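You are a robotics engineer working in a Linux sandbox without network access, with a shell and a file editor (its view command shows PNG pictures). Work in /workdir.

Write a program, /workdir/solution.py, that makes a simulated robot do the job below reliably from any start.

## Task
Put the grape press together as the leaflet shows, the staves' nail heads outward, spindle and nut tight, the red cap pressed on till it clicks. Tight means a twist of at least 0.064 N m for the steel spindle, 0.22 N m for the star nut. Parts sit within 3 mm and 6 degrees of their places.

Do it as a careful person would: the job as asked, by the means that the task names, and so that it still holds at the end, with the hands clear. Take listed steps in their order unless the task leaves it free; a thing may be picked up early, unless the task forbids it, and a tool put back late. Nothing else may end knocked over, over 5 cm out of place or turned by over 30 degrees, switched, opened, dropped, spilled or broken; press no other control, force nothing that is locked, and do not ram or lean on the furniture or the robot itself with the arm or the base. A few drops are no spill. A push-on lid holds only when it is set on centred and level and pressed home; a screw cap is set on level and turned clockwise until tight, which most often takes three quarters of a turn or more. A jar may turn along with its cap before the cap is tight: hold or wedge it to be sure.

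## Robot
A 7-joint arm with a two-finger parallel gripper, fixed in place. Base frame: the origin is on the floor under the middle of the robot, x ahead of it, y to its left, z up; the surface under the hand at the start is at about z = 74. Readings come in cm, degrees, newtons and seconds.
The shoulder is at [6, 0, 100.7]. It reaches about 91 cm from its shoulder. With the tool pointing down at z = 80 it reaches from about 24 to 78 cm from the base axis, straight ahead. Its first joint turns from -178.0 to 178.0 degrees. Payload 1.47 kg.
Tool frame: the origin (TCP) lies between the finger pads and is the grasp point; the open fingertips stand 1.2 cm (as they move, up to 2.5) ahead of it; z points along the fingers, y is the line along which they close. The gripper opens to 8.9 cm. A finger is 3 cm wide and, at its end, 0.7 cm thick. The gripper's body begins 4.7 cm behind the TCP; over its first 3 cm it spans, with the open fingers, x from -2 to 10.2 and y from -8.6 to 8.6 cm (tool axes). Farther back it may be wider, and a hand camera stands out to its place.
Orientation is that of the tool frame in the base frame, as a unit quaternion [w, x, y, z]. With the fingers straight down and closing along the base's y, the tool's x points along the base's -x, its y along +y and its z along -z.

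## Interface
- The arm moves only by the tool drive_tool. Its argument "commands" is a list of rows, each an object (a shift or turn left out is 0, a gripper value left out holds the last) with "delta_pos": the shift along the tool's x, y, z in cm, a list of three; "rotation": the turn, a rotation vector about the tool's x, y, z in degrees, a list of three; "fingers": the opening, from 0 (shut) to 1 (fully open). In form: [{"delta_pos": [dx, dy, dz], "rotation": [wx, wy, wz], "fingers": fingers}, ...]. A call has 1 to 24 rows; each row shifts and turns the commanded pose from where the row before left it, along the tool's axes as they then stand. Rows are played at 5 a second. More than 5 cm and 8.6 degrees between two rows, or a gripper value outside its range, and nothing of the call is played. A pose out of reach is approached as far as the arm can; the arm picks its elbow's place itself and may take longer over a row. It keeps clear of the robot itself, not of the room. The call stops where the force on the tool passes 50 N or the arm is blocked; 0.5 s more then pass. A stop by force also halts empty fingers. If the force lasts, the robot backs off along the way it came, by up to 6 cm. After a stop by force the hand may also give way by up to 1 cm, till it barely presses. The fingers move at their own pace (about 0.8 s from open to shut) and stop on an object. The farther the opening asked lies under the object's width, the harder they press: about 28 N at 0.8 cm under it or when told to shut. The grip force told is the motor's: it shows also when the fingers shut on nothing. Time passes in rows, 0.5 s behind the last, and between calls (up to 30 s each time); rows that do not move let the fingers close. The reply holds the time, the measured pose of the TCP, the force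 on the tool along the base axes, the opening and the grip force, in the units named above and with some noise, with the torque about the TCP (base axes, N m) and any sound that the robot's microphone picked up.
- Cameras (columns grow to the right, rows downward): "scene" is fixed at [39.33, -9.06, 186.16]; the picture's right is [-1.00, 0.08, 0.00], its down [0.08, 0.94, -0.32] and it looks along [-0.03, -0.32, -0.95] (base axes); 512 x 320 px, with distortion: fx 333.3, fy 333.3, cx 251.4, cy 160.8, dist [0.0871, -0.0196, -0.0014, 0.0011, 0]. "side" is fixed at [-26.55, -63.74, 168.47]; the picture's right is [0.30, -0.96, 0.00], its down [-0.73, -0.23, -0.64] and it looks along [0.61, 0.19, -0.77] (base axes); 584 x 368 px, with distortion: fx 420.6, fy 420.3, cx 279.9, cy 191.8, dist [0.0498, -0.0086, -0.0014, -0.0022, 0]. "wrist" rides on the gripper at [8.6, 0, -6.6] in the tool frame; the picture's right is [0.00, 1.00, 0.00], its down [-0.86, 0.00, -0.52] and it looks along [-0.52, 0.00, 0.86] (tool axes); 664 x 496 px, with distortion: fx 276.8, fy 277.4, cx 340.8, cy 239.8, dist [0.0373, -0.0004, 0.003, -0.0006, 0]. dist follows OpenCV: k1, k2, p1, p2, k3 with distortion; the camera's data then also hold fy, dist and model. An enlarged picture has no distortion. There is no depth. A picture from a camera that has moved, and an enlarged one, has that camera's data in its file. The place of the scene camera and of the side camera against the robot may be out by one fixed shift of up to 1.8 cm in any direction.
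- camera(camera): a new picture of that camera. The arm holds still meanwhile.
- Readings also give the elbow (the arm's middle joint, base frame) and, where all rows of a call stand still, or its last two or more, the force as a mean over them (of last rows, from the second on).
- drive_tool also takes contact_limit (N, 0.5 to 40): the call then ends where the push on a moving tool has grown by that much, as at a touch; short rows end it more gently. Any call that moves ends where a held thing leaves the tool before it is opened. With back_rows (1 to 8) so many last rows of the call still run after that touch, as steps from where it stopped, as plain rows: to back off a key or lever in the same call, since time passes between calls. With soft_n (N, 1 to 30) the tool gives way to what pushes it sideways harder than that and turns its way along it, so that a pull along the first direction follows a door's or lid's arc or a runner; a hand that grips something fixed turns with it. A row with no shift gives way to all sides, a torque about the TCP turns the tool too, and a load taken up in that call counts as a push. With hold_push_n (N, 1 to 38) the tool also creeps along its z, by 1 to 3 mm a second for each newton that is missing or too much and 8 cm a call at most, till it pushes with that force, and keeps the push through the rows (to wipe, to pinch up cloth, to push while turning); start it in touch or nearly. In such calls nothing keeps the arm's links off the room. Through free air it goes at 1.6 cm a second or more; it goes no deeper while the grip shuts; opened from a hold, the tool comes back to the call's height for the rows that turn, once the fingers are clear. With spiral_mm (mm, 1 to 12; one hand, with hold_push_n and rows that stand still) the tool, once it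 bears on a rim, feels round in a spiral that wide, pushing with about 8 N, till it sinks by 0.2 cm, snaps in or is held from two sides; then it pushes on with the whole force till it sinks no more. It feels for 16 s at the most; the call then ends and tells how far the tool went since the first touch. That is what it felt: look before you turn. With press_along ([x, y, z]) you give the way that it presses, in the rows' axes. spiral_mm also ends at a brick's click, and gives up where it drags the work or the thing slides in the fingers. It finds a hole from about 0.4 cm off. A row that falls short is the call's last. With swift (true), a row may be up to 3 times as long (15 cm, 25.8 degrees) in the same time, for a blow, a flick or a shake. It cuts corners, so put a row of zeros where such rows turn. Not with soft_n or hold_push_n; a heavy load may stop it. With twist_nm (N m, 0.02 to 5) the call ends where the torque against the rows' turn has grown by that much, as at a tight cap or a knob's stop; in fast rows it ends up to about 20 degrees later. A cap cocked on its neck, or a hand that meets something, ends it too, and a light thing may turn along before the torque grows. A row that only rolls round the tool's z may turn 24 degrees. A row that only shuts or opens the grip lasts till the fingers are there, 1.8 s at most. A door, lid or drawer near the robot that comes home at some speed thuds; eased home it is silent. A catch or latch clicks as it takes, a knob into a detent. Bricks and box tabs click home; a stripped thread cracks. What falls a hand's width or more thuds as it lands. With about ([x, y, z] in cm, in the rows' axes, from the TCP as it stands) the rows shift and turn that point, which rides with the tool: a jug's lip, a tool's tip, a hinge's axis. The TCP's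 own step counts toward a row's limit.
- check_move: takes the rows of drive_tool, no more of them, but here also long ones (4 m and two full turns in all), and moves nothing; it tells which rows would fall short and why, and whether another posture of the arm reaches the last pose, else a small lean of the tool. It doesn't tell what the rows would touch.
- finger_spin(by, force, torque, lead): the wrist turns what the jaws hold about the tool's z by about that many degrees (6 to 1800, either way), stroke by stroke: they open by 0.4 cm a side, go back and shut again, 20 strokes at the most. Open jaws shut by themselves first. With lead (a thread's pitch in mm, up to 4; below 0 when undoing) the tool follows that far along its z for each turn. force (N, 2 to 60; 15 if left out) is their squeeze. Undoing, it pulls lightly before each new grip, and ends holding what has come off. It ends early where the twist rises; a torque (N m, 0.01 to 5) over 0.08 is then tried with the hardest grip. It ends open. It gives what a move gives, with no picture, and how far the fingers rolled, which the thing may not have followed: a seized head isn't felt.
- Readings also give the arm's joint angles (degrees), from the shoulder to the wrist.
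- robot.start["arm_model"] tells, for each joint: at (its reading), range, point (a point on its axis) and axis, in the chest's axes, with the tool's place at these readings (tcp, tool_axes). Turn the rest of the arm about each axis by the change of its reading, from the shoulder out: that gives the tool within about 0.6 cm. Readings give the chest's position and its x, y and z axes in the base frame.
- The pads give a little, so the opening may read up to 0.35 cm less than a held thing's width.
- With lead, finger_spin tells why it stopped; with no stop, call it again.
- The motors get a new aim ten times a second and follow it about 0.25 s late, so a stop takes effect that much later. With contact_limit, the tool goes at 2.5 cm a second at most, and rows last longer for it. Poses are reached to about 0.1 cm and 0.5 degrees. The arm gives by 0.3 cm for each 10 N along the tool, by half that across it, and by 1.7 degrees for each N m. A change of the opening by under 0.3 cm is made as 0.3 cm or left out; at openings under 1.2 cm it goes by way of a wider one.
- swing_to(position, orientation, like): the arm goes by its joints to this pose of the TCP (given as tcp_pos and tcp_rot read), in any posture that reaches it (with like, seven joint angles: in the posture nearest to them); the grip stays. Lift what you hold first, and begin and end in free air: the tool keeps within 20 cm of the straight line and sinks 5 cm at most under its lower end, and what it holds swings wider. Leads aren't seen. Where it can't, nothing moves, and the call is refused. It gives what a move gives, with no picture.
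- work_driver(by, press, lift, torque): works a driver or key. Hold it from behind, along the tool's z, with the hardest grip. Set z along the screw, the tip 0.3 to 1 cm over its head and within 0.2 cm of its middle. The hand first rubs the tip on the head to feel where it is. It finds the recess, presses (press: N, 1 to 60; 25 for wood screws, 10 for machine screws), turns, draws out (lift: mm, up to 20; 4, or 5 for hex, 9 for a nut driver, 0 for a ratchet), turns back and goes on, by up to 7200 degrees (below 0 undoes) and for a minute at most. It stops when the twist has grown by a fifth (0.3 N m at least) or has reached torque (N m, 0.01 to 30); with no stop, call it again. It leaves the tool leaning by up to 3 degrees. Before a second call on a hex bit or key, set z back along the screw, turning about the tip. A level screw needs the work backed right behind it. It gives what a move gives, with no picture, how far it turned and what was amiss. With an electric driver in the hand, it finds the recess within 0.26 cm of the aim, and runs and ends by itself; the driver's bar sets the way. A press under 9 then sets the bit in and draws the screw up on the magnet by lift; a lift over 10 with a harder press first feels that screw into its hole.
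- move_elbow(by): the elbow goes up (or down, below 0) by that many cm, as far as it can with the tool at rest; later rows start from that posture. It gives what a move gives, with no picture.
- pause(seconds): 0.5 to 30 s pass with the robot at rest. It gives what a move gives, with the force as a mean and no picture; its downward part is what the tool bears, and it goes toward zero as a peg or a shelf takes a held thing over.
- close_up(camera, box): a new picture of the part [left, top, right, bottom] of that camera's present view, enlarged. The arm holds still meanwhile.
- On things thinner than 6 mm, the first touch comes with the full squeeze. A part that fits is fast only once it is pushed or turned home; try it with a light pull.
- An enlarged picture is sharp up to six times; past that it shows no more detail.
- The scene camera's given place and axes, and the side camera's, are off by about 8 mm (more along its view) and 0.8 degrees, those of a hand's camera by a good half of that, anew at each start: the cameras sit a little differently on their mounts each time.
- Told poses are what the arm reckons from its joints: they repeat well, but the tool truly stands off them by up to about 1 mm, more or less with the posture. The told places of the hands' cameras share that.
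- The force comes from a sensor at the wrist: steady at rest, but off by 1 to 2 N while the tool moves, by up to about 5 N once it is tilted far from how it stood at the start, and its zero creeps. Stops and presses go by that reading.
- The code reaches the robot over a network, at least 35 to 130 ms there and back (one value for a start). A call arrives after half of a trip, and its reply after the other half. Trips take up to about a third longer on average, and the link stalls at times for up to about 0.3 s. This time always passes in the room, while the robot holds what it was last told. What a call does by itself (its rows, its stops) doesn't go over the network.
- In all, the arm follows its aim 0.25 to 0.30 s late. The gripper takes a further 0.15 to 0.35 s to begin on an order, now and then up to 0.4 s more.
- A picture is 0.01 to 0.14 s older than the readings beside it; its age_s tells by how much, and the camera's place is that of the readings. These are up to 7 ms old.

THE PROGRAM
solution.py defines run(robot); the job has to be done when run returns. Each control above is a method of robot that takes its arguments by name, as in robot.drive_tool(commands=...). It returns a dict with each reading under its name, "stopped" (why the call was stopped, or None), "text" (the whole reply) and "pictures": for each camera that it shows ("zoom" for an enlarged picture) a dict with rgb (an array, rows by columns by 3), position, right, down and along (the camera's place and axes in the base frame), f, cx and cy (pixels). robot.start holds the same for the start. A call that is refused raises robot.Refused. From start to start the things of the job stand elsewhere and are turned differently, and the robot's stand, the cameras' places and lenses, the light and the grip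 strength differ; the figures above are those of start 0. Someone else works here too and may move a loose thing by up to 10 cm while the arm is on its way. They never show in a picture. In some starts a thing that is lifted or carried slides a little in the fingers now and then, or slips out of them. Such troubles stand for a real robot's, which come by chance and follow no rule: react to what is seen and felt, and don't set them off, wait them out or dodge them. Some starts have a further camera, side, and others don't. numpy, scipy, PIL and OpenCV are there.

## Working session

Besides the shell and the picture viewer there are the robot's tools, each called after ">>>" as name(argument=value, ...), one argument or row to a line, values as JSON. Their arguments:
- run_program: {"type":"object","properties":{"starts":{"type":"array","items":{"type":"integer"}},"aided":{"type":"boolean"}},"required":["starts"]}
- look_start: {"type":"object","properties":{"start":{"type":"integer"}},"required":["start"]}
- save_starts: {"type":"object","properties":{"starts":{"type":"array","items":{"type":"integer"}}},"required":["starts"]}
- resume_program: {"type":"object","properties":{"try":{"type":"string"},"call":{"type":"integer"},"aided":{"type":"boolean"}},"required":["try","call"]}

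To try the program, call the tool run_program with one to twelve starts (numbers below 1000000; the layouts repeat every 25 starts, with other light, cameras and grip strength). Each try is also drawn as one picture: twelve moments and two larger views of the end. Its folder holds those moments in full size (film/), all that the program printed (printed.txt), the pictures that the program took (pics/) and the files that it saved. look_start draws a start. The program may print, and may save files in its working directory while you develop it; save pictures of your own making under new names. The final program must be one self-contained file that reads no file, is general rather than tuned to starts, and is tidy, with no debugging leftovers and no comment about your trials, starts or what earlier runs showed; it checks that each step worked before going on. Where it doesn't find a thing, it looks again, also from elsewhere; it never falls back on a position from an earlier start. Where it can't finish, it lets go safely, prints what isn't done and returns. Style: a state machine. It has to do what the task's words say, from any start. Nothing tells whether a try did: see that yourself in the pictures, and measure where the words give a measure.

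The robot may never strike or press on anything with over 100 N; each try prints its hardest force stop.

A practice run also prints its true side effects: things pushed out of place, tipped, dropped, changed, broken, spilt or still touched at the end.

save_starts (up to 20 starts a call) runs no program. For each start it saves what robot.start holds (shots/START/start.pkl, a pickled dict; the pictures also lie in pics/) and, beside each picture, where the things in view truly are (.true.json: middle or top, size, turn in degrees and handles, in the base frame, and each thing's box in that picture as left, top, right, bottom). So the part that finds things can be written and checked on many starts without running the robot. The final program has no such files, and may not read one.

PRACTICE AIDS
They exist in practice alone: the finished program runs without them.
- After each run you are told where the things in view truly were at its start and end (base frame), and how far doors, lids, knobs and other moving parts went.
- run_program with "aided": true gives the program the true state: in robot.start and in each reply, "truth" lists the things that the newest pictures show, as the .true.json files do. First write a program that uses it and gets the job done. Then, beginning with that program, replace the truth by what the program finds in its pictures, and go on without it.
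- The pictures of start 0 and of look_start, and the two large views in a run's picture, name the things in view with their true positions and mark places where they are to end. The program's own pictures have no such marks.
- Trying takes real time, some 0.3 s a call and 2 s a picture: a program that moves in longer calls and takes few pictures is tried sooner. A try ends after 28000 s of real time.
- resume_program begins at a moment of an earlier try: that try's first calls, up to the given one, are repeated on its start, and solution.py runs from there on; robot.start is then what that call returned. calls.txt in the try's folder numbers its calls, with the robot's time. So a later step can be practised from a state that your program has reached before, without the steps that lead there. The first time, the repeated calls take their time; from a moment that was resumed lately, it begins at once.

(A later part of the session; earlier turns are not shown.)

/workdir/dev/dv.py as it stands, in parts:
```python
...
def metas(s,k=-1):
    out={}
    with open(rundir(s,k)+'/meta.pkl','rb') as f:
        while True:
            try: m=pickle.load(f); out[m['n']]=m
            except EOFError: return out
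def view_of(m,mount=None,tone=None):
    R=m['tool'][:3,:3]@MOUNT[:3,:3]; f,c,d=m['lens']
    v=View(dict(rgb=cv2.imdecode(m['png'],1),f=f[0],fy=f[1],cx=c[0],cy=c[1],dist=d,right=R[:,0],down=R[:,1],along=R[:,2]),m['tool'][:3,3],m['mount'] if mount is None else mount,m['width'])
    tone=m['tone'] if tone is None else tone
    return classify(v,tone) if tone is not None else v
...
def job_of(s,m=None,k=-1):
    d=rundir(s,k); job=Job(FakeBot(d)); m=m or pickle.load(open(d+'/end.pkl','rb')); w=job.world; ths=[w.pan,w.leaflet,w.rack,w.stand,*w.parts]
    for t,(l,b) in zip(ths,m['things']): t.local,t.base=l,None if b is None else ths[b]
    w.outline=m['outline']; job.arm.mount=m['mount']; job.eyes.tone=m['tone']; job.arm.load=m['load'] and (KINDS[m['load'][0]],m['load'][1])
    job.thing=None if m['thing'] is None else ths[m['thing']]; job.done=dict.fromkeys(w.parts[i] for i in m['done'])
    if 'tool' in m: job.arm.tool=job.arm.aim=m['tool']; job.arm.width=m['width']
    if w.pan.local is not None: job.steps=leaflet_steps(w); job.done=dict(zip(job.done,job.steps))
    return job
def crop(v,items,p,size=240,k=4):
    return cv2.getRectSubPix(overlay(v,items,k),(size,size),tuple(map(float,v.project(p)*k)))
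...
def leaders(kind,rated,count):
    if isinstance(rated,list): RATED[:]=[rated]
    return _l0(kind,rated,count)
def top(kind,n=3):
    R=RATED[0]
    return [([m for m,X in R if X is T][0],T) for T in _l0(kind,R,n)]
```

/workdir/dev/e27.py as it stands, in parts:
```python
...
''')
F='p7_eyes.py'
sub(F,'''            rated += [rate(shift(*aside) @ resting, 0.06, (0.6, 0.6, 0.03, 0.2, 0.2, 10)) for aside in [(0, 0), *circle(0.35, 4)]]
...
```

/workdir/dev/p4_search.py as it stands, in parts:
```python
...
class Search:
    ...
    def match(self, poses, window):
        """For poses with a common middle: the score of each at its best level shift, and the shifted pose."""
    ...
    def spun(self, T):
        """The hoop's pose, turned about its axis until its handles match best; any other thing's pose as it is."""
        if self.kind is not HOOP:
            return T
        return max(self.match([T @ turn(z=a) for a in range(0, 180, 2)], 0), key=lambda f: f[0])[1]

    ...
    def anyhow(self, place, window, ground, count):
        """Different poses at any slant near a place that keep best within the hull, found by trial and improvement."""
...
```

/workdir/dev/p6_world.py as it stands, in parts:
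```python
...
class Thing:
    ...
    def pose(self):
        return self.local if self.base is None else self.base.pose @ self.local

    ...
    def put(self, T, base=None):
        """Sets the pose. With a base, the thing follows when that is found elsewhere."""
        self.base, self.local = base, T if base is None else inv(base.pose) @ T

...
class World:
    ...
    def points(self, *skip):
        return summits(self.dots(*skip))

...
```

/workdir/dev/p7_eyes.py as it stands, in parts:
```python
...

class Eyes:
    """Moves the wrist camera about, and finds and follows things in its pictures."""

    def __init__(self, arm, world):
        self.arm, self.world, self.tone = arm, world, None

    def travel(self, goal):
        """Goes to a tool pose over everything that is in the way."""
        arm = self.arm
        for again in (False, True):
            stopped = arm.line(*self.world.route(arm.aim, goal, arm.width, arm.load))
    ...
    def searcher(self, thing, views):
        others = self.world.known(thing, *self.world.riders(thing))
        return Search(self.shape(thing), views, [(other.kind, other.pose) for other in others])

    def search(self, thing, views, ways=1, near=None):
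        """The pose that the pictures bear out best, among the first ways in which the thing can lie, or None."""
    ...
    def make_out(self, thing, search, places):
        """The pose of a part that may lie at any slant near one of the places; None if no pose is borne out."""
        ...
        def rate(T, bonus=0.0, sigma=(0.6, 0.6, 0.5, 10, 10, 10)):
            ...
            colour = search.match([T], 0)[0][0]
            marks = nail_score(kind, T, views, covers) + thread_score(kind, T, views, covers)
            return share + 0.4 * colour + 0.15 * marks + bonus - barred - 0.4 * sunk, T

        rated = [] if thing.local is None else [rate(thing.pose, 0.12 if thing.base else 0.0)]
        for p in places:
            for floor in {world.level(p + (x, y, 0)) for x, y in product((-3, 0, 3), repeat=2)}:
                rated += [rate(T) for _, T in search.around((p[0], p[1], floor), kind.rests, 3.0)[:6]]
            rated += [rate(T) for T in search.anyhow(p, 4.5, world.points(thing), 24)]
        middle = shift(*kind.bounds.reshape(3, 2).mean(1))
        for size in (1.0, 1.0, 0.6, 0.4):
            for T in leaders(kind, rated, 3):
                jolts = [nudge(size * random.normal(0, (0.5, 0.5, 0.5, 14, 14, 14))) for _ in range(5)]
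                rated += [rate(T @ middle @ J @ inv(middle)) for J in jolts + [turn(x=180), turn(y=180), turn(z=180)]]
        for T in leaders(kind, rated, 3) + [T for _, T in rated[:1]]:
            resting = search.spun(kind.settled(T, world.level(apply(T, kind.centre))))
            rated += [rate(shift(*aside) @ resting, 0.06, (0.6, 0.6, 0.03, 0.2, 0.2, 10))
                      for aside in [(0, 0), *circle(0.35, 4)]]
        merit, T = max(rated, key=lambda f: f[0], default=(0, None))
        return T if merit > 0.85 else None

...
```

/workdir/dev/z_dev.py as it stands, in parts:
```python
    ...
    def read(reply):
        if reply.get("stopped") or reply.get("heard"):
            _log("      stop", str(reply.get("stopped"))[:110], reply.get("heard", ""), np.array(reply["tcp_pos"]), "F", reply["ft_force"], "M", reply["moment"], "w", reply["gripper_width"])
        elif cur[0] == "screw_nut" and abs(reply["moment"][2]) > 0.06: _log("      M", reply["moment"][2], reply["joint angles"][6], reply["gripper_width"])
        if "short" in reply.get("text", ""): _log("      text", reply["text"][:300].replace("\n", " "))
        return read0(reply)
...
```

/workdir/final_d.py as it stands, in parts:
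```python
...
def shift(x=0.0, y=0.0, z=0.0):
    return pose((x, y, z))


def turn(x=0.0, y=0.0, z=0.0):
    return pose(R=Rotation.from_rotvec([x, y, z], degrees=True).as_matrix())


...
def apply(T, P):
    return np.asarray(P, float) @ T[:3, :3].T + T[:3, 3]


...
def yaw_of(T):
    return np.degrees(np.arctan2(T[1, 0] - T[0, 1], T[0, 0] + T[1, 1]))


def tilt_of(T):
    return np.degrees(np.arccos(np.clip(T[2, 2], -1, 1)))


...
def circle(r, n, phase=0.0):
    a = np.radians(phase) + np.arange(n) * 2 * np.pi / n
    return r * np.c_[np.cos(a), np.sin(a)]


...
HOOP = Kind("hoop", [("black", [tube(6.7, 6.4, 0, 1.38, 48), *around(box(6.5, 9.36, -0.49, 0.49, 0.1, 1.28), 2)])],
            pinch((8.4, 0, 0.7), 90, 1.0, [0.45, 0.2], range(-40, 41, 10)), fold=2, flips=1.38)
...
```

View /workdir/tmp/m.png

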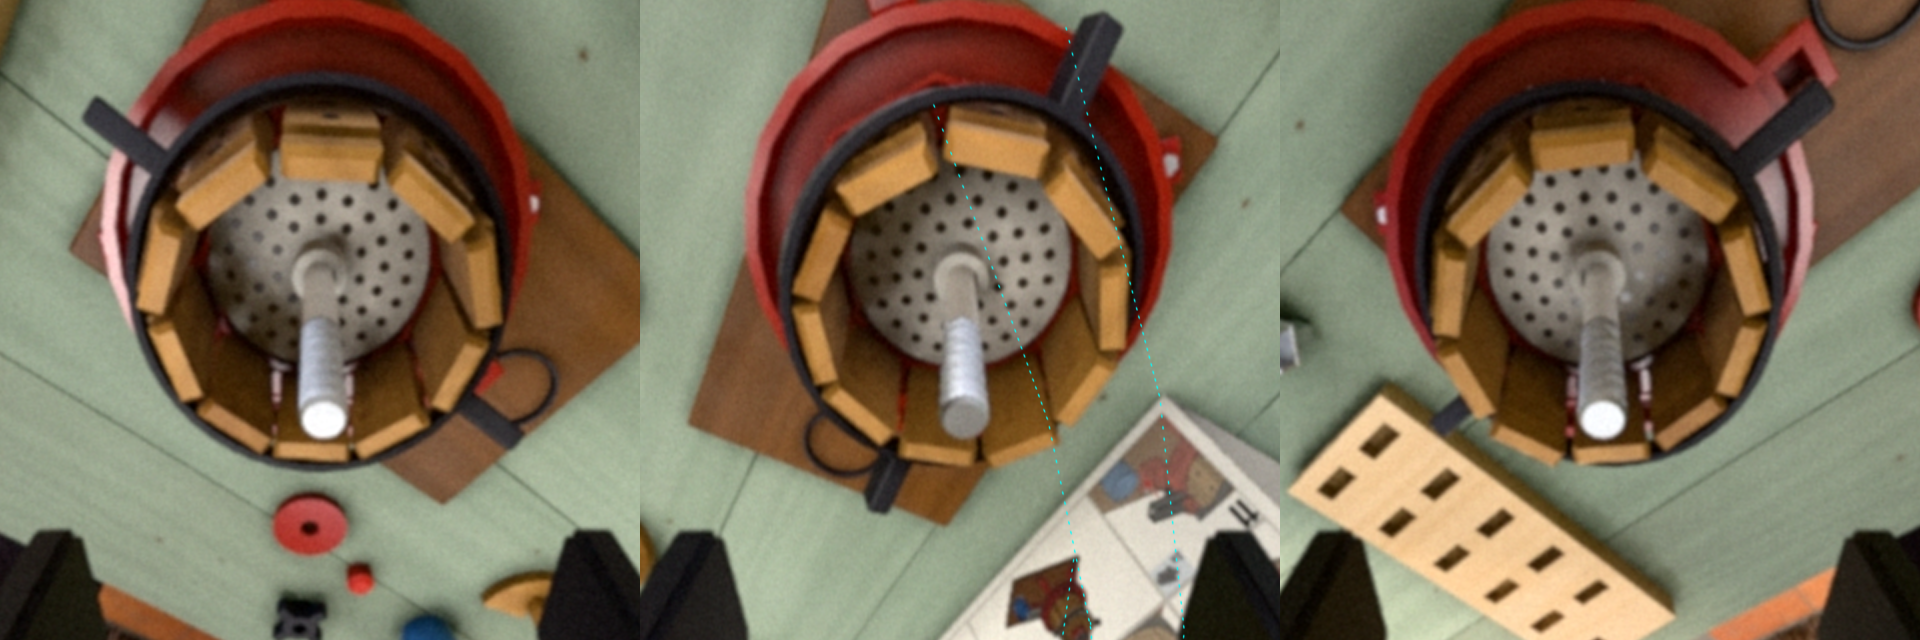

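```bash
cd /workdir/dev && python - <<'E'
def sub(f,a,b):
    s=open(f).read(); assert s.count(a)==1,(f,a,s.count(a)); open(f,'w').write(s.replace(a,b))
sub('p7_eyes.py','''            rated += [rate(T) for T in search.anyhow(p, 4.5, world.points(thing), 24)]
''','''            rated += [rate(T) for T in search.anyhow(p, 4.5, world.points(thing), 24)]
        if kind is HOOP and any(np.linalg.norm((p - world.pan.pose[:3, 3])[:2]) < 9 for p in places):
            rated += [rate(world.pan.pose @ T) for T in ROUND_THE_STAVES]
            rated += [rate(search.spun(T)) for T in leaders(kind, rated, 3)]
''')
sub('p7_eyes.py','''

class Eyes:''','''ROUND_THE_STAVES = [shift(z=z) @ turn(*tilt) for z in np.arange(8.6, 16, 0.8) for tilt in [(0, 0), *circle(10, 6)]]


class Eyes:''')
E
cat > t82.py <<'E'
from dv import *
import time
ms=metas('053_start341')
ns=[n for n,m in ms.items() if m['state']=='examine' and len(m['done'])==12][:3]
for sel,lost in ((ns,False),([23,24],True),([25,26,27,28,29],True)):
    m=ms[ns[-1]]; job=job_of('053_start341',m); w=job.world; th=job.thing; p=th.middle
    if lost: th.put(None)
    vs=[view_of(ms[n]) for n in sel]
    t=time.time(); s=job.eyes.searcher(th,vs); T=job.eyes.make_out(th,s,[p]); print(T is not None,time.time()-t)
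    for mer,U in top(HOOP): print(mer,apply(U,HOOP.centre),tilt_of(U),yaw_of(U),s.match([U],0)[0][0])
    U=top(HOOP)[0][1]
    if not lost: cv2.imwrite('/workdir/tmp/m.png',np.hstack([crop(v,[(HOOP.mesh,U)],p,640,2) for v in vs])[...,::-1])
E
python t82.py
```

```text
True 54.909687519073486
1.010195423307873 [66.225  4.55  86.861] 17.0822794178535 -87.91098101934067 0.47786951065063477
0.8384985968962941 [65.779  4.398 84.905] 14.133479078309183 -89.49854456800153 0.2586230933666229
0.817048072444926 [65.97   4.247 85.93 ] 13.08954225622874 -88.75792339490097 0.3607713282108307
True 27.508506059646606
0.9231201328458014 [66.684  4.626 83.29 ] 0.004243598837473343 94.6971837951394 0.23212465643882751
0.7844546979123895 [66.392  4.639 86.243] 16.358338517367457 -88.23775640244052 0.2565912902355194
0.780585092306137 [66.053  4.514 84.183] 27.506303917070674 -86.84375421641526 0.07646273076534271
False 47.95331335067749
0.7925766717653033 [66.258  4.619 86.685] 20.11654754450071 92.2884838869022 0.30963999032974243
0.7254254282557446 [66.491  4.573 84.087] 14.855465447774119 -86.93251269059736 0.22497661411762238
0.6993776873538369 [66.373  4.341 84.859] 9.708568788145373 -85.24346553357309 0.16538500785827637
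```

View /workdir/tmp/m.png

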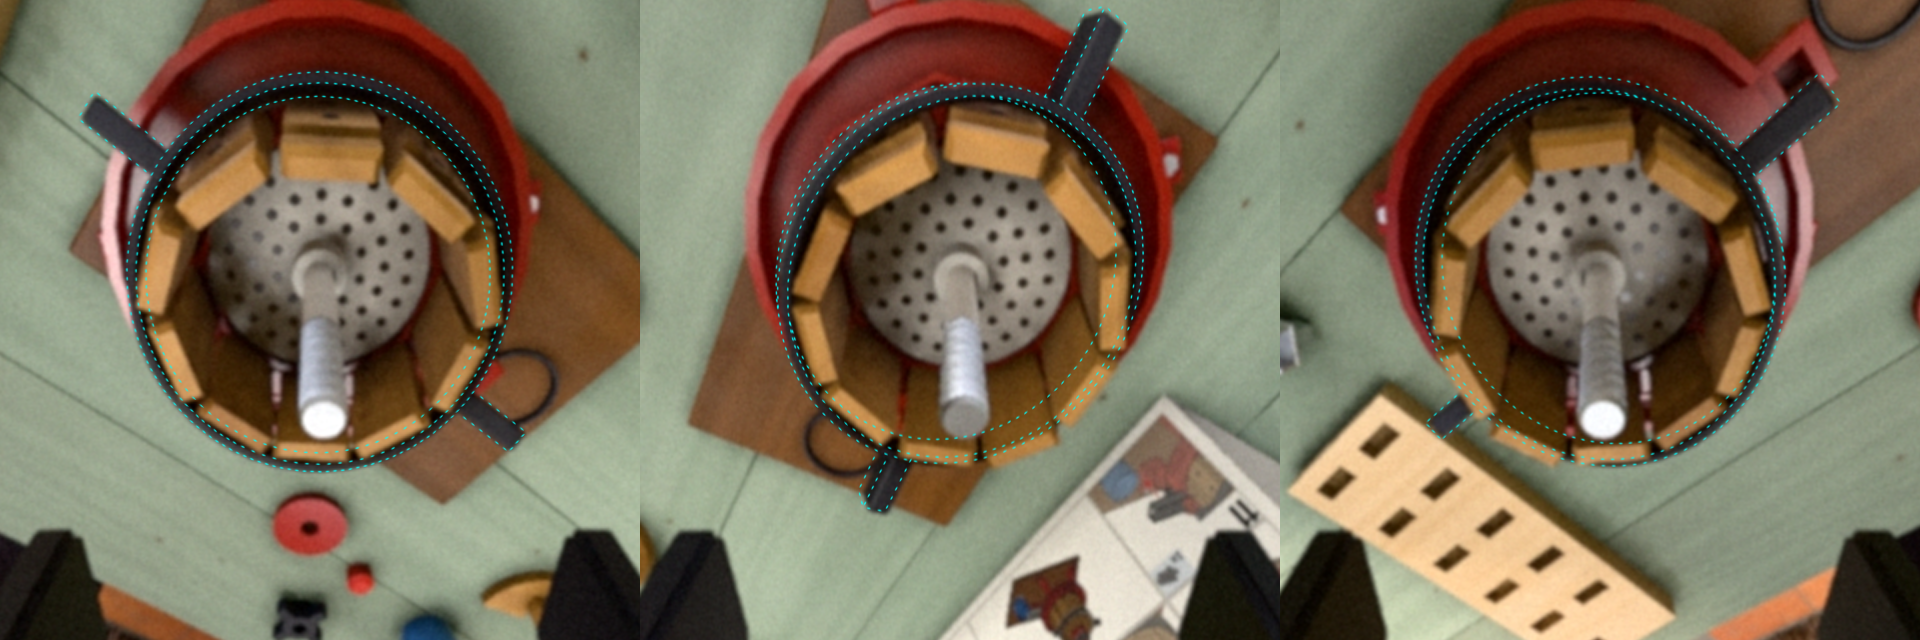

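```bash
cd /workdir/dev && ls -la && cat build.sh && wc -l p*.py && cat res.py
```

```text
total 776
drwxr-xr-x  2 agent agent  4096 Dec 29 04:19 .
drwxr-xr-x 22 agent agent  4096 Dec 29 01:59 ..
-rwxr-xr-x  1 agent agent   273 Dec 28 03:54 build.sh
-rw-r--r--  1 agent agent  1661 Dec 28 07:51 cases.py
-rw-r--r--  1 agent agent  6179 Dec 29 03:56 dv.py
-rw-r--r--  1 agent agent  1366 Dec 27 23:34 e1.py
-rw-r--r--  1 agent agent  4541 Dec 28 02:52 e10.py
-rw-r--r--  1 agent agent  6749 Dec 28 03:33 e11.py
-rw-r--r--  1 agent agent  3435 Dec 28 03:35 e12.py
-rw-r--r--  1 agent agent  7713 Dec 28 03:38 e13.py
-rw-r--r--  1 agent agent   653 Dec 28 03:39 e14.py
-rw-r--r--  1 agent agent 18953 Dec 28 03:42 e15.py
-rw-r--r--  1 agent agent  1453 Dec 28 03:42 e16.py
-rw-r--r--  1 agent agent   307 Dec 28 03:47 e17.py
-rw-r--r--  1 agent agent  6180 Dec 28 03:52 e18.py
-rw-r--r--  1 agent agent  3727 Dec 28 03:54 e19.py
-rw-r--r--  1 agent agent  2031 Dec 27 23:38 e2.py
-rw-r--r--  1 agent agent  3668 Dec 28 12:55 e20.py
-rw-r--r--  1 agent agent  3134 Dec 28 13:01 e21.py
-rw-r--r--  1 agent agent   469 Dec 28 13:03 e22.py
-rw-r--r--  1 agent agent   546 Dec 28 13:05 e23.py
-rw-r--r--  1 agent agent  3129 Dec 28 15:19 e24.py
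-rw-r--r--  1 agent agent   570 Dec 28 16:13 e25.py
-rw-r--r--  1 agent agent  1408 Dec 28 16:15 e26.py
-rw-r--r--  1 agent agent 17607 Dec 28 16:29 e27.py
-rw-r--r--  1 agent agent  1861 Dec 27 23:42 e3.py
-rw-r--r--  1 agent agent  1005 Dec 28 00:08 e4.py
-rw-r--r--  1 agent agent  3125 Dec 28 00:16 e5.py
-rw-r--r--  1 agent agent  1574 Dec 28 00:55 e6.py
-rw-r--r--  1 agent agent   949 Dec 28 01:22 e7.py
-rw-r--r--  1 agent agent  1121 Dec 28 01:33 e8.py
-rw-r--r--  1 agent agent  1588 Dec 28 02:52 e9.py
-rw-r--r--  1 agent agent   151 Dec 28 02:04 ed.py
-rw-r--r--  1 agent agent   678 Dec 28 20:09 endm.py
-rw-r--r--  1 agent agent  1071 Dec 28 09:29 ev.py
-rw-r--r--  1 agent agent   479 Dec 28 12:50 ev2.py
-rw-r--r--  1 agent agent   670 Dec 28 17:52 lay.py
-rw-r--r--  1 agent agent   644 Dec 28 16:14 lb.py
-rw-r--r--  1 agent agent  1047 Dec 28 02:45 lg.py
-rw-r--r--  1 agent agent  5477 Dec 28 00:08 lib0.py
-rw-r--r--  1 agent agent  3874 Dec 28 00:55 lib1.py
-rwxr-xr-x  1 agent agent   226 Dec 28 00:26 look.sh
-rw-r--r--  1 agent agent   897 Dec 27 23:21 m1.py
-rw-r--r--  1 agent agent  2405 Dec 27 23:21 m2.py
-rw-r--r--  1 agent agent   903 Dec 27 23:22 m3.py
-rw-r--r--  1 agent agent  5020 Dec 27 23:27 m4.py
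-rw-r--r--  1 agent agent   730 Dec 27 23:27 m5.py
-rw-r--r--  1 agent agent  3486 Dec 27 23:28 m6.py
-rw-r--r--  1 agent agent  1394 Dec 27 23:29 m7.py
-rw-r--r--  1 agent agent   959 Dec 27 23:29 m8.py
-rw-r--r--  1 agent agent   606 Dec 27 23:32 m9.py
-rw-r--r--  1 agent agent   932 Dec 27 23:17 mont.py
-rw-r--r--  1 agent agent   556 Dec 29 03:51 off.py
-rw-r--r--  1 agent agent  1614 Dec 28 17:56 p0_head.py
-rw-r--r--  1 agent agent  4377 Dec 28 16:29 p1_mesh.py
-rw-r--r--  1 agent agent 13308 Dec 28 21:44 p2_parts.py
-rw-r--r--  1 agent agent  7674 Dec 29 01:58 p3_view.py
-rw-r--r--  1 agent agent 17296 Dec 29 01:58 p4_search.py
-rw-r--r--  1 agent agent 10605 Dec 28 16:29 p5_arm.py
-rw-r--r--  1 agent agent 20540 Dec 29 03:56 p6_world.py
-rw-r--r--  1 agent agent 10115 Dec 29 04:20 p7_eyes.py
-rw-r--r--  1 agent agent 41233 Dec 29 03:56 p8_job.py
-rw-r--r--  1 agent agent   769 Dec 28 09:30 pv.py
-rw-r--r--  1 agent agent   611 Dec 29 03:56 res.py
-rw-r--r--  1 agent agent   899 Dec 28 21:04 seq.py
-rw-r--r--  1 agent agent  1205 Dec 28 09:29 sh.py
-rw-r--r--  1 agent agent  1449 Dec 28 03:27 st.py
-rw-r--r--  1 agent agent   621 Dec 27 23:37 t1.py
-rw-r--r--  1 agent agent  1036 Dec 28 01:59 t10.py
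-rw-r--r--  1 agent agent   794 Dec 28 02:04 t11.py
-rw-r--r--  1 agent agent   554 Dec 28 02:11 t12.py
-rw-r--r--  1 agent agent  2011 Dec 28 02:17 t13.py
-rw-r--r--  1 agent agent   727 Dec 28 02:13 t14.py
-rw-r--r--  1 agent agent   721 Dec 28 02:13 t15.py
-rw-r--r--  1 agent agent   658 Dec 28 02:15 t16.py
-rw-r--r--  1 agent agent   326 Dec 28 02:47 t17.py
-rw-r--r--  1 agent agent   561 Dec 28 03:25 t18.py
-rw-r--r--  1 agent agent   292 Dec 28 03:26 t19.py
-rw-r--r--  1 agent agent   216 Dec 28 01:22 t2.py
-rw-r--r--  1 agent agent   673 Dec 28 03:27 t20.py
-rw-r--r--  1 agent agent  2277 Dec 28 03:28 t21.py
-rw-r--r--  1 agent agent   805 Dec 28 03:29 t22.py
-rw-r--r--  1 agent agent   821 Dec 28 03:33 t23.py
-rw-r--r--  1 agent agent  1187 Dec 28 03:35 t24.py
-rw-r--r--  1 agent agent   248 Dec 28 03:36 t25.py
-rw-r--r--  1 agent agent   633 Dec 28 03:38 t26.py
-rw-r--r--  1 agent agent   316 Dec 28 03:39 t27.py
-rw-r--r--  1 agent agent  2770 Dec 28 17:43 t28.py
-rw-r--r--  1 agent agent   518 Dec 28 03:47 t29.py
-rw-r--r--  1 agent agent   752 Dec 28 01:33 t3.py
-rw-r--r--  1 agent agent   943 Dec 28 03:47 t30.py
-rw-r--r--  1 agent agent   924 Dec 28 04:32 t31.py
-rw-r--r--  1 agent agent   711 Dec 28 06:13 t32.py
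-rw-r--r--  1 agent agent   231 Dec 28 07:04 t33.py
-rw-r--r--  1 agent agent   842 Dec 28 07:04 t34.py
-rw-r--r--  1 agent agent  1058 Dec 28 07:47 t35.py
-rw-r--r--  1 agent agent   334 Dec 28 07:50 t36.py
-rw-r--r--  1 agent agent  1501 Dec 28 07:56 t37.py
-rw-r--r--  1 agent agent  2299 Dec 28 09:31 t38.py
-rw-r--r--  1 agent agent   532 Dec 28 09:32 t39.py
-rw-r--r--  1 agent agent   152 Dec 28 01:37 t4.py
-rw-r--r--  1 agent agent  1396 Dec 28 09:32 t40.py
-rw-r--r--  1 agent agent   747 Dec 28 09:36 t41.py
-rw-r--r--  1 agent agent   698 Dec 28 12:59 t42.py
-rw-r--r--  1 agent agent   768 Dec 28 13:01 t43.py
-rw-r--r--  1 agent agent   654 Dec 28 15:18 t44.py
-rw-r--r--  1 agent agent   698 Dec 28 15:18 t45.py
-rw-r--r--  1 agent agent  1265 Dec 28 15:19 t46.py
-rw-r--r--  1 agent agent   982 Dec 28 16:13 t47.py
-rw-r--r--  1 agent agent   489 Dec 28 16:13 t48.py
-rw-r--r--  1 agent agent   392 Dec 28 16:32 t49.py
-rw-r--r--  1 agent agent   671 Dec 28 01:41 t5.py
-rw-r--r--  1 agent agent  2304 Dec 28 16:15 t50.py
-rw-r--r--  1 agent agent   454 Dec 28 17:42 t51.py
-rw-r--r--  1 agent agent   864 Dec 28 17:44 t52.py
-rw-r--r--  1 agent agent   507 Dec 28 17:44 t53.py
-rw-r--r--  1 agent agent  1067 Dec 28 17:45 t54.py
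-rw-r--r--  1 agent agent   470 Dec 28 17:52 t55.py
-rw-r--r--  1 agent agent  1343 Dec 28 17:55 t56.py
-rw-r--r--  1 agent agent   616 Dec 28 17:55 t57.py
-rw-r--r--  1 agent agent  2627 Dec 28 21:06 t58.py
-rw-r--r--  1 agent agent  1063 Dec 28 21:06 t59.py
-rw-r--r--  1 agent agent  1616 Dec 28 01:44 t6.py
-rw-r--r--  1 agent agent   706 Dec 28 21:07 t60.py
-rw-r--r--  1 agent agent  1592 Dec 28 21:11 t61.py
-rw-r--r--  1 agent agent  1788 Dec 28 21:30 t62.py
-rw-r--r--  1 agent agent  1380 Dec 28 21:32 t63.py
-rw-r--r--  1 agent agent  1594 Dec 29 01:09 t64.py
-rw-r--r--  1 agent agent  1070 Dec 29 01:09 t65.py
-rw-r--r--  1 agent agent  1607 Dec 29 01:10 t66.py
-rw-r--r--  1 agent agent  2414 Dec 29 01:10 t67.py
-rw-r--r--  1 agent agent   562 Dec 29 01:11 t68.py
-rw-r--r--  1 agent agent  2363 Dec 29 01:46 t69.py
-rw-r--r--  1 agent agent   502 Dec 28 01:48 t7.py
-rw-r--r--  1 agent agent  2625 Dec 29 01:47 t70.py
-rw-r--r--  1 agent agent  1967 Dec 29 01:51 t71.py
-rw-r--r--  1 agent agent  1293 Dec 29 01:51 t72.py
-rw-r--r--  1 agent agent  1381 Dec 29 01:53 t73.py
-rw-r--r--  1 agent agent   876 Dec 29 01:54 t74.py
-rw-r--r--  1 agent agent  1397 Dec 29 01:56 t75.py
-rw-r--r--  1 agent agent   728 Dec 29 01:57 t76.py
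-rw-r--r--  1 agent agent  1491 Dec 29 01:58 t77.py
-rw-r--r--  1 agent agent   839 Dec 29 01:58 t78.py
-rw-r--r--  1 agent agent   999 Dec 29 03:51 t79.py
-rw-r--r--  1 agent agent   307 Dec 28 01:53 t8.py
-rw-r--r--  1 agent agent   939 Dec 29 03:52 t80.py
-rw-r--r--  1 agent agent  1723 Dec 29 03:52 t81.py
-rw-r--r--  1 agent agent   709 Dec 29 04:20 t82.py
-rw-r--r--  1 agent agent   514 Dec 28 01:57 t9.py
-rw-r--r--  1 agent agent  7990 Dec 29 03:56 z_dev.py
#!/bin/bash
cd /workdir/dev
if [ "$1" = final ]; then cat p[0-9]_*.py > ../solution.py; else cat p[0-9]_*.py > ../solution.py; sed "s/__STOP__/${1:-None}/; s/__SCRIPT__/${2:-None}/" z_dev.py >> ../solution.py; fi
python -m py_compile ../solution.py && wc -l ../solution.py
    73 p0_head.py
   111 p1_mesh.py
   221 p2_parts.py
   153 p3_view.py
   317 p4_search.py
   219 p5_arm.py
   379 p6_world.py
   176 p7_eyes.py
   815 p8_job.py
    11 pv.py
  2475 total
"""res.py RUN STATE NDONE STOP CODE: build a dev solution that resumes with the world of a logged picture"""
from dv import *
import base64,subprocess
run,state,nd,stop=sys.argv[1:5]; code=sys.argv[5] if len(sys.argv)>5 else ''
m=[m for m in metas(run).values() if m['state']==state and len(m['done'])==int(nd)][0]
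snap={k:m[k] for k in('things','outline','mount','tone','thing','done')}; snap['start']=pickle.load(open(rundir(run)+'/start.pkl','rb')); snap['code']=code
subprocess.run(['./build.sh',stop,'"resume"'])
open('/workdir/solution.py','a').write('\nSNAP = %r\n'%base64.b64encode(pickle.dumps(snap)))
```

```bash
cd /workdir/dev && cat p8_job.py | sed -n 1,430p
```

```text
# ---------------------------------------------------------------- the job

TOUCH = 4.0
GIVE = 0.015
EASY_REACH = 61.0
PATIENCE = 8
NUT_TWIST = 0.32
PROBES = np.array([(0, 0), (0, 0), (0.14, 0), (-0.14, 0), (0, 0.14), (0, -0.14), (0.25, 0.1), (-0.25, 0.1)])
STUBBY = (GRID, PLATE, NUT, CAP, SPOUT)
ANGULAR = (STAVE, BOARD, NUT, SPOUT)
SHOWING = (HOOP, STAVE, CAP, CUP, SPOUT)  # the hoop first: when it slips, the staves lean with it


def likes(kind, T):
    """The poses in which a thing looks the same; of a round thing on its side, those with a nearly level x axis."""
    if kind.round and 10 < tilt_of(T) < 170:
        level_x = np.degrees(np.arctan2(-T[2, 0], T[2, 1]))
        return [T @ turn(z=level_x + slant) @ S for S in kind.same[::9] for slant in (0, -7, 7, -14, 14)]
    return [T @ S for S in kind.same]


class Seat:
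    """Where a kind of thing can go: poses in the frame of a base, or on the table.

    Lowered there, the thing can first touch `mouth` above, and is in once it is less than `play` above.
    The hand may let go up to `drop` above. A fastened thing ends `travel` lower. `swerve` is how far
    the thing keeps along its own x and y, low down and high up, to pass what is in its way.
    """

    def __init__(self, kind, base, places, mouth, play=0.3, drop=0.0, travel=0.0, swerve=((0, 0), (0, 0)), roll=0.0):
        self.kind, self.base, self.places, self.mouth, self.play = kind, base, places, mouth, play
        self.drop, self.travel, self.swerve, self.roll = drop, travel, swerve, roll

    @property
    def frame(self):
        return np.eye(4) if self.base is None else self.base.pose

    def station(self, world, thing, grips):
        poses = [T for place in self.places for T in likes(self.kind, self.frame @ place)]
        lean = 70 if self.base is not world.pan else 25 if self.kind is SPINDLE else 46
        return Station(world, thing, poses, grips, self.drop, self.roll, lean)

    def holds(self, thing):
        """Whether a thing is in this seat, or on its thread."""
        _, angle, goal = self.kind.offset(thing.pose, self.frame @ self.places[0])
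        x, y, z = thing.middle - apply(goal, self.kind.centre)
        askew = tilt_of(thing.pose) if self.travel else angle
        return np.hypot(x, y) < 0.3 and -self.travel - 0.5 < z < 0.3 and askew < 5


def on_table(kind, places):
    """A seat on the bare table, where the first touch is the end of the way."""
    return Seat(kind, None, places, 0.5, play=2.0)


def leaflet_steps(world):
    """The seats on the press in the leaflet's order; of the staves and the boards, the farther ones first."""
    pan = world.pan

    def far_first(places):
        return sorted(places, key=lambda T: -world.chain.distance(pan.pose @ T @ shift(y=2)))

    return [Seat(SPINDLE, pan, [shift(z=6.95)], 0.1, travel=0.9, roll=-90),
            Seat(GRID, pan, [shift(z=7.0)], 14.25, drop=3.0),
            *(Seat(STAVE, pan, [T], 1.6, drop=1.15)
              for T in far_first([turn(z=18 + 36 * k) @ flat(5.78, 0, 7.0, 90) for k in range(10)])),
            Seat(HOOP, pan, [shift(z=14.2)], 1.6),
            *(Seat(BOARD, pan, [T], 7.2, play=1.1, swerve=((0, 0.12), (0, -0.3)))
              for T in far_first([flat(0, 0, 8.6, 0), flat(0, 0, 8.6, 180)])),
            Seat(PLATE, pan, [shift(z=16.6)], 4.65),
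            Seat(NUT, pan, [shift(z=18.63)], 2.62, travel=1.03, roll=-90),
            Seat(CAP, pan, [shift(z=20.37)], 0.88, travel=0.12),
            Seat(CUP, pan, [shift(15.97, 0, 1.08)], 0.6),
            Seat(SPOUT, pan, [shift(10.5, 0, 6.25)], 1.55, swerve=((0, 0), (0.6, 0)))]


class Job:
    """The state machine. Each state is a method that returns the next state, or None at the end.

    `done` maps the things that have been seen in their places to their seats.
    """

    def __init__(self, robot):
        self.arm = Arm(robot)
        self.world = World(self.arm.chain)
        self.eyes = Eyes(self.arm, self.world)
        scene = robot.start["pictures"]["scene"]
        eye, along = np.array(scene["position"]), np.array(scene["along"])
        self.bearing = self.arm.chain.polar(shift(*eye + along * (TABLE - eye[2]) / along[2]) @ DOWN)[0]
        self.front = self.arm.chain.from_polar(self.bearing, 46, TABLE)[:3, 3]
        self.views, self.steps, self.done, self.review_due, self.restart = [], None, {}, False, self.survey
        self.thing = self.seat = self.origin = self.plan = self.place = self.lost = self.examined = None
        self.above, self.aside, self.free_force = 0.0, np.zeros(2), np.zeros(3)
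        self.setbacks = self.tries = self.moves = 0

    def run(self):
        state = self.survey
        while state:
            try:
                state = state()
            except (Trouble, self.arm.robot.Refused) as trouble:
                state = self.troubled(state, trouble)

    # ---- getting to know the table

    def survey(self):
        """Finds the press and the leaflet."""
        arm, world = self.arm, self.world
        arm.line(shift(z=max(TABLE + 38 - arm.aim[2, 3], 0)) @ arm.aim)
        arm.roll(-arm.joints[6])
        arm.raise_elbow()
        self.views = self.eyes.overview(self.bearing, ROUND_FAR + (ROUND_WIDE if self.setbacks else ()))
        world.outline = table_outline(self.views)
        pan = None if world.outline is None else self.eyes.search(world.pan, self.views)
        if pan is None:
            raise Trouble("the press is not to be seen")
        world.pan.put(flat(*pan[:2, 3], TABLE, yaw_of(pan)))
        world.leaflet.put(find_leaflet(self.views, world.pan.pose, self.bearing))
        return self.calibrate

    def calibrate(self):
        """Measures how the camera sits on the hand, by looking at the pan from all sides."""
        arm, world = self.arm, self.world
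        bearing, distance = arm.chain.polar(world.pan.pose @ DOWN)[:2]
        for back, height, lean, roll in ((3, 26.5, 0, 100), (5, 20, 12, 0), (3, 26.5, 0, -100)):
            self.eyes.travel(arm.chain.from_polar(bearing, min(distance, 60) - back, TABLE + height, lean, 0, roll))
            self.views.append(self.eyes.look())
        self.align()
        return self.gauge if distance < 73 else self.identify

    def align(self):
        measured = calibrate(self.views, self.world.pan.pose)
        if measured is None:
            raise Trouble("the pictures of the pan do not agree")
        self.arm.mount = measured[0]
        self.world.pan.put(measured[1])
        for view in self.views:
            view.cam = view.tool @ self.arm.mount

    def gauge(self):
        """Touches the pan's floor lightly with the shut fingers, to learn how high the hand truly stands."""
        arm = self.arm
        bearing, distance = arm.chain.polar(self.world.pan.pose @ DOWN)[:2]
        nearer = np.clip(distance - 68, 0, 2.5)
        floor = arm.chain.from_polar(bearing, distance - nearer, TABLE + 7.0 + tip(0), 0, 0, -90)
        arm.fingers(0)
        self.eyes.travel(shift(z=3) @ floor)
        touched = arm.line(shift(z=0.8) @ floor, step=0.5, contact_limit=TOUCH) or arm.line(
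            shift(z=-1.2) @ floor, step=0.17, contact_limit=TOUCH)
        arm.line(shift(z=-0.2) @ arm.aim)
        excess = arm.tool[2, 3] - floor[2, 3]
        if not touched or abs(excess) > 0.8:
            raise Trouble("the pan's floor is not felt where it is seen")
        arm.excess += excess
        arm.line(shift(z=4) @ floor, step=1.5)
        arm.settle()
        arm.fingers(FULL_OPENING)
        arm.line(arm.chain.from_polar(bearing, min(distance, 60) - 3, TABLE + 26.5, 0, 0, -90))
        for view in self.views:
            view.tool = shift(z=-excess) @ view.tool
        self.align()
        return self.identify

    def identify(self):
        """Finds the rack, the stand and the loose parts, the large ones first."""
        world, eyes = self.world, self.eyes
        self.views = [classify(view, eyes.tone) for view in self.views[:-3]] + eyes.overview(self.bearing, ROUND_NEAR)
        world.outline = table_outline(self.views)
        world.leaflet.put(find_leaflet(self.views, world.pan.pose, self.bearing))
        for thing in [world.rack, *world.large, world.stand, *world.small]:
            thing.put(eyes.search(thing, self.views, None if thing.kind is SPOUT else 1))
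            if thing is world.rack and thing.local is not None:
                for stave, slot in zip(world.staves, SLOTS):
                    stave.put(thing.pose @ slot, thing)
            if thing is world.stand and thing.local is not None:
                world.spindle.put(thing.pose @ shift(z=0.8), thing)
        if world.rack.local is None or world.stand.local is None:
            raise Trouble("the rack or the spindle's stand is not to be seen")
        self.steps, self.restart, self.setbacks = leaflet_steps(world), self.choose, 0
        return self.choose

    # ---- what to do next

    def open_seats(self):
        return [seat for seat in self.steps if seat not in self.done.values()]

    def choose(self):
        """Decides whether to go on, and with what."""
        self.moves += 1
        hopeless = any(thing.failures > 2 * PATIENCE for thing in self.world.parts)
        if self.moves > 8 * PATIENCE or self.setbacks > PATIENCE or hopeless:
            return self.let_go
        if self.lost:
            self.thing, self.lost.hint = self.lost, self.lost.middle
            return self.find
        if self.review_due:
            return self.review
        return self.arrange if not self.done else self.next_step if self.open_seats() else self.park

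    def arrange(self):
        """Sees to it that all parts are known, the press is in easy reach and nothing will be shut in behind it."""
        world = self.world
        self.thing = next((thing for thing in world.parts if thing.local is None and thing.failures < 2), None)
        if self.thing:
            return self.find
        if world.chain.distance(world.pan.pose) > EASY_REACH + 2.5:
            return self.make_room
        self.thing = self.shut_in()
        return self.put_aside(self.front) if self.thing else self.next_step

    def next_step(self):
        """Picks the leaflet's next seat and a thing for it. For a stave to be set right, the hoop comes off again."""
        world, self.seat = self.world, self.open_seats()[0]
        if self.seat.kind is STAVE and world.on_press(world.hoop):
            self.done.pop(world.hoop, None)
            self.thing = world.hoop
            return self.put_aside(self.front)
        spare = [thing for thing in world.parts if thing.kind is self.seat.kind and thing not in self.done]
        self.thing = thing = min(spare, key=self.turn_of)
        if thing.local is None:
            return self.find
        return self.examine if thing.doubtful else self.resume if self.seat.holds(thing) else self.prepare

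    def turn_of(self, thing):
        """Orders like parts: one that is lost or lies on the press, then those with least trouble, strays first."""
        world = self.world
        if thing.local is None:
            return thing.failures > 1, thing.failures, False, 0
        return not world.on_press(thing), thing.failures, thing.base is not None, world.chain.distance(thing.pose)

    def shut_in(self):
        """A loose part behind the press that the hand could no longer get at when its turn comes, or None."""
        world = self.world
        bearing, distance = world.chain.polar(world.pan.pose @ DOWN)[:2]
        for thing in world.known(world.pan, world.leaflet, world.rack, world.stand):
            way, far = world.chain.polar(shift(*thing.middle) @ DOWN)[:2]
            if thing.base is None and thing.failures < 3 and far > distance and abs(way - bearing) < 22:
                earlier = list(takewhile(lambda seat: seat.kind is not thing.kind, self.steps))
                built_in = [part for part in world.parts if any(part.kind is seat.kind for seat in earlier)]
                press = [apply(seat.frame @ shift(z=1) @ seat.places[0], seat.kind.dots) for seat in earlier]
                station = Station(world, thing, likes(thing.kind, thing.pose), thing.kind.grips)
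                station.points = summits(np.vstack([world.dots(thing, *built_in), *press]))
                if not any(station.best(g) for g in range(len(station.grips))):
                    return thing
        return None

    def resume(self):
        """Goes on with a thing that is already in its seat."""
        seat, thing = self.seat, self.thing
        goal = seat.frame @ seat.places[0]
        self.place = seat.places[0] @ turn(z=yaw_of(inv(goal) @ thing.pose) if thing.kind is NUT else 0)
        sunk = max(goal[2, 3] - thing.pose[2, 3], 0) if seat.travel else 0.0
        thing.put(shift(z=-sunk) @ seat.frame @ self.place, seat.base)
        return self.fasten if seat.travel else self.check

    def make_room(self):
        """The press stands too far off: plans to slide it nearer, and first puts aside what is in its way."""
        world, pan = self.world, self.world.pan.pose
        toward = flat(0, 0, 0, yaw_of(inv(pan)) + world.chain.polar(pan @ DOWN)[0] + 180)
        board, options = rect(-9.93, 19.74, -9.76, 9.76), []
        for aside in range(-40, 41, 10):
            ends = [shift(*apply(toward @ turn(z=aside), (length, 0, 0))) for length in np.arange(1, 16, 0.25)]
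            end = next((T for T in ends if world.chain.distance(pan @ T) < EASY_REACH), ends[-1])
            hulls = [cv2.convexHull(np.float32(np.vstack([board, board + T[:2, 3]]))) for T in (np.eye(4), end)]

            def blocks(thing):
                P = summits(apply(inv(pan) @ thing.pose, thing.kind.dots), 0.8)[:, :2]
                now, then = (np.array([-cv2.pointPolygonTest(hull, p, True) for p in P.tolist()]) for hull in hulls)
                return (then < np.minimum(now - 0.1, 0.6 if thing is world.rack else 1.5)).any()

            blocking = [thing for thing in world.known(world.pan) if thing.base is None and blocks(thing)]
            if all(thing in world.parts for thing in blocking):
                options.append((4 * len(blocking) + np.linalg.norm(end[:2, 3]) + 50 * (end is ends[-1]), end, blocking))
        if not options:
            raise Trouble("the press is out of reach and hemmed in")
        _, end, blocking = min(options, key=lambda option: option[0])
        if not blocking:
            self.thing, self.seat = world.pan, Seat(PAN, None, [pan @ end], 0)
            return self.prepare
        self.thing = blocking[0]
        swept = [apply(pan @ shift(*end[:3, 3] * u), PAN.dots) for u in (0.5, 1.0, 1.3)]
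        return self.put_aside(self.thing.middle, swept)

    def put_aside(self, near, avoid=()):
        """The state that goes on with moving the thing to a free spot near a place."""
        thing = self.thing
        if thing.doubtful:
            return self.examine
        spots = self.world.free_spots(thing, thing.kind.rests[0], near, avoid)
        self.seat = on_table(thing.kind, [T for spot in spots for T in spot])
        return self.prepare

    def find(self):
        """Looks for a thing that is not where it was: near that place first, then over the whole table."""
        world, eyes, thing = self.world, self.eyes, self.thing
        self.arm.fingers(FULL_OPENING)
        for near, stops in ((thing.hint, None), (None, ROUND_FAR + ROUND_NEAR), (None, ROUND_WIDE)):
            if stops or near is not None:
                views = eyes.overview(self.bearing, stops) if stops else eyes.inspect(near, away=22)
                T = eyes.search(thing, views, None if thing in world.parts else 1, near)
                if T is None and thing in world.parts:
                    search = eyes.searcher(thing, views)
                    T = eyes.make_out(thing, search, eyes.seeds(thing, search, near)[:3])
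                if T is not None:
                    thing.put(T)
                    thing.doubtful, self.lost = thing in world.parts, None
                    return self.choose
        thing.barren = []
        raise Trouble(f"the {thing.kind.name} is not to be seen")

    def examine(self):
        """Makes out from near by how a thing lies."""
        eyes, thing, place = self.eyes, self.thing, self.thing.middle
        self.arm.fingers(FULL_OPENING)
        views = eyes.inspect(place, np.array([-80, 0, 80]) + (0, 35, -35)[self.setbacks % 3], 11)
        for base in (self.world.rack, self.world.pan):
            if np.linalg.norm((base.middle - place)[:2]) < 18:
                eyes.follow(base, views)
        if thing.failures:
            eyes.refresh(views, place, thing, *self.done)
        thing.put(eyes.make_out(thing, eyes.searcher(thing, views), [place]))
        thing.doubtful, self.examined = False, thing
        if thing.local is None:
            thing.lose(place)
        return self.choose

    def prepare(self):
        """Chooses a grip; if none works both at the thing and at its seat, a place to set it down between."""
        world, thing, seat = self.world, self.thing, self.seat
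        grips = thing.kind.grips
        if not seat.places:
            raise Trouble("there is no free place on the table")
        source = Station(world, thing, likes(thing.kind, thing.pose), grips)
        self.plan = choose_grip(source, seat.station(world, thing, grips))
        if self.plan is None and thing is not world.pan:
            self.seat, self.plan = self.detour(source)
        if self.plan is None:
            others = any(other.kind is thing.kind and not other.failures
                         for other in world.parts if other not in (thing, *self.done))
            if others or thing is world.pan:
                raise Trouble(f"there is no way to grip the {thing.kind.name} yet")
            return self.drag if thing is self.examined else self.examine
        self.place, self.tries = inv(self.seat.frame) @ self.plan.target, 0
        self.arm.heard.clear()
        return self.approach

    def stopovers(self):
        """Seats in which the thing could wait: a free slot of the rack, the stand, or a free place on the table."""
        world, thing, kind = self.world, self.thing, self.thing.kind
        if kind is STAVE:
            P = world.points(thing, world.rack)[:, :2]
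            free = [S for S in SLOTS if np.linalg.norm(P - (world.rack.pose @ S)[:2, 3], axis=1).min() > 2]
            for S in sorted(free, key=lambda S: world.chain.distance(world.rack.pose @ S)):
                yield Seat(kind, world.rack, [S, S @ turn(z=180)], 1.25, drop=0.85)
        if kind is SPINDLE:
            yield Seat(kind, world.stand, [shift(z=0.8)], 3.75)
        for rest in kind.rests[kind is SPINDLE:]:
            for spot in world.free_spots(thing, rest, self.front):
                for k in range(0, len(spot), 3):
                    yield on_table(kind, spot[k:k + 3])

    def first_leg(self, source, stops, breadth):
        """The easiest stopover, with the plan to get there, of those from which the seat is the fewest moves away."""
        world, thing, kind = self.world, self.thing, self.thing.kind
        goals, reached = [(0.0, self.seat.station(world, thing, kind.grips))], set()
        while goals and any(source.best(g) for g in range(len(kind.grips))):
            linked, options = [], []
            for stop in [stop for stop in stops if stop not in reached]:
                links = [(cost + link.cost, link) for cost, goal in goals[:breadth]
                         for link in [choose_grip(stops[stop], goal)] if link]
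                if links:
                    cost, link = min(links, key=lambda f: f[0])
                    poses = likes(kind, link.source) + kind.slanted(link.source)
                    linked.append((cost, Station(world, thing, poses, kind.grips)))
                    reached.add(stop)
                    plan = choose_grip(source, linked[-1][1])
                    if plan:
                        options.append((cost + plan.cost + 2 * (stop.base is None), stop, plan))
            if options:
                return min(options, key=lambda option: option[0])[1:]
            goals = sorted(linked, key=lambda f: f[0])
        return None

    def detour(self, source):
        """A stopover and the plan to get there: on a sure way to the seat, or else anywhere with a grip askew."""
        world, thing, kind = self.world, self.thing, self.thing.kind
        stops = {stop: stop.station(world, thing, kind.grips) for stop in self.stopovers()}
        leg = self.first_leg(source, stops, 4) or self.first_leg(source, stops, 12)
        if leg is None and kind in ANGULAR and len(thing.makeshifts) % 2 == 0:
            loose = Station(world, thing, [thing.pose], loosened(kind.grips))
            for stop in [stop for stop in stops if stop.base is None]:
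                plan = choose_grip(loose, Station(world, thing, stops[stop].poses, loose.grips, lean=50))
                if plan:
                    thing.makeshifts.append((thing.middle, np.zeros(3)))
                    return stop, plan
        return leg or (self.seat, None)

    def drag(self):
        """No grip fits where the thing lies: draws it into the open with the shut fingertips."""
        arm, thing = self.arm, self.thing
        press, way = len(thing.makeshifts) < 2 * PATIENCE and choose_drag(self.world, thing) or (None, np.zeros(3))
        thing.makeshifts.append((thing.middle, way))
        if press is None:
            thing.lose(thing.middle)
            raise Trouble(f"there is no way to get at the {thing.kind.name}")
        arm.fingers(0)
        self.eyes.travel(shift(z=0.8) @ press @ shift(z=-5))
        if not arm.line(shift(z=0.8) @ press, step=0.6, contact_limit=TOUCH):
            arm.settle()
            push = float(np.clip(5 + arm.force[2], 1, 10))
            arm.line(shift(z=-0.7) @ press, step=0.17, contact_limit=TOUCH)
            start = arm.tool
            arm.line(start, shift(*way) @ start, step=0.35, contact_limit=15,
                     hold_push_n=push, press_along=(-start[2, :3]).tolist())
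            thing.put(shift(*(arm.tool - start)[:2, 3]) @ thing.pose)
            arm.line(shift(z=max(start[2, 3] - arm.tool[2, 3], 0) + 0.8) @ arm.tool, step=1.0)
        arm.line(arm.aim @ shift(z=-5), step=1.5)
        thing.doubtful = True
        return self.choose

    # ---- taking a thing

    def approach(self):
        """Hovers over the thing and makes sure of its pose."""
        arm, world, eyes, thing, plan = self.arm, self.world, self.eyes, self.thing, self.plan
        arm.fingers(plan.opening)
        eyes.travel(world.hover(plan.take, plan.opening))
        views, before = [eyes.look()], thing.pose
```

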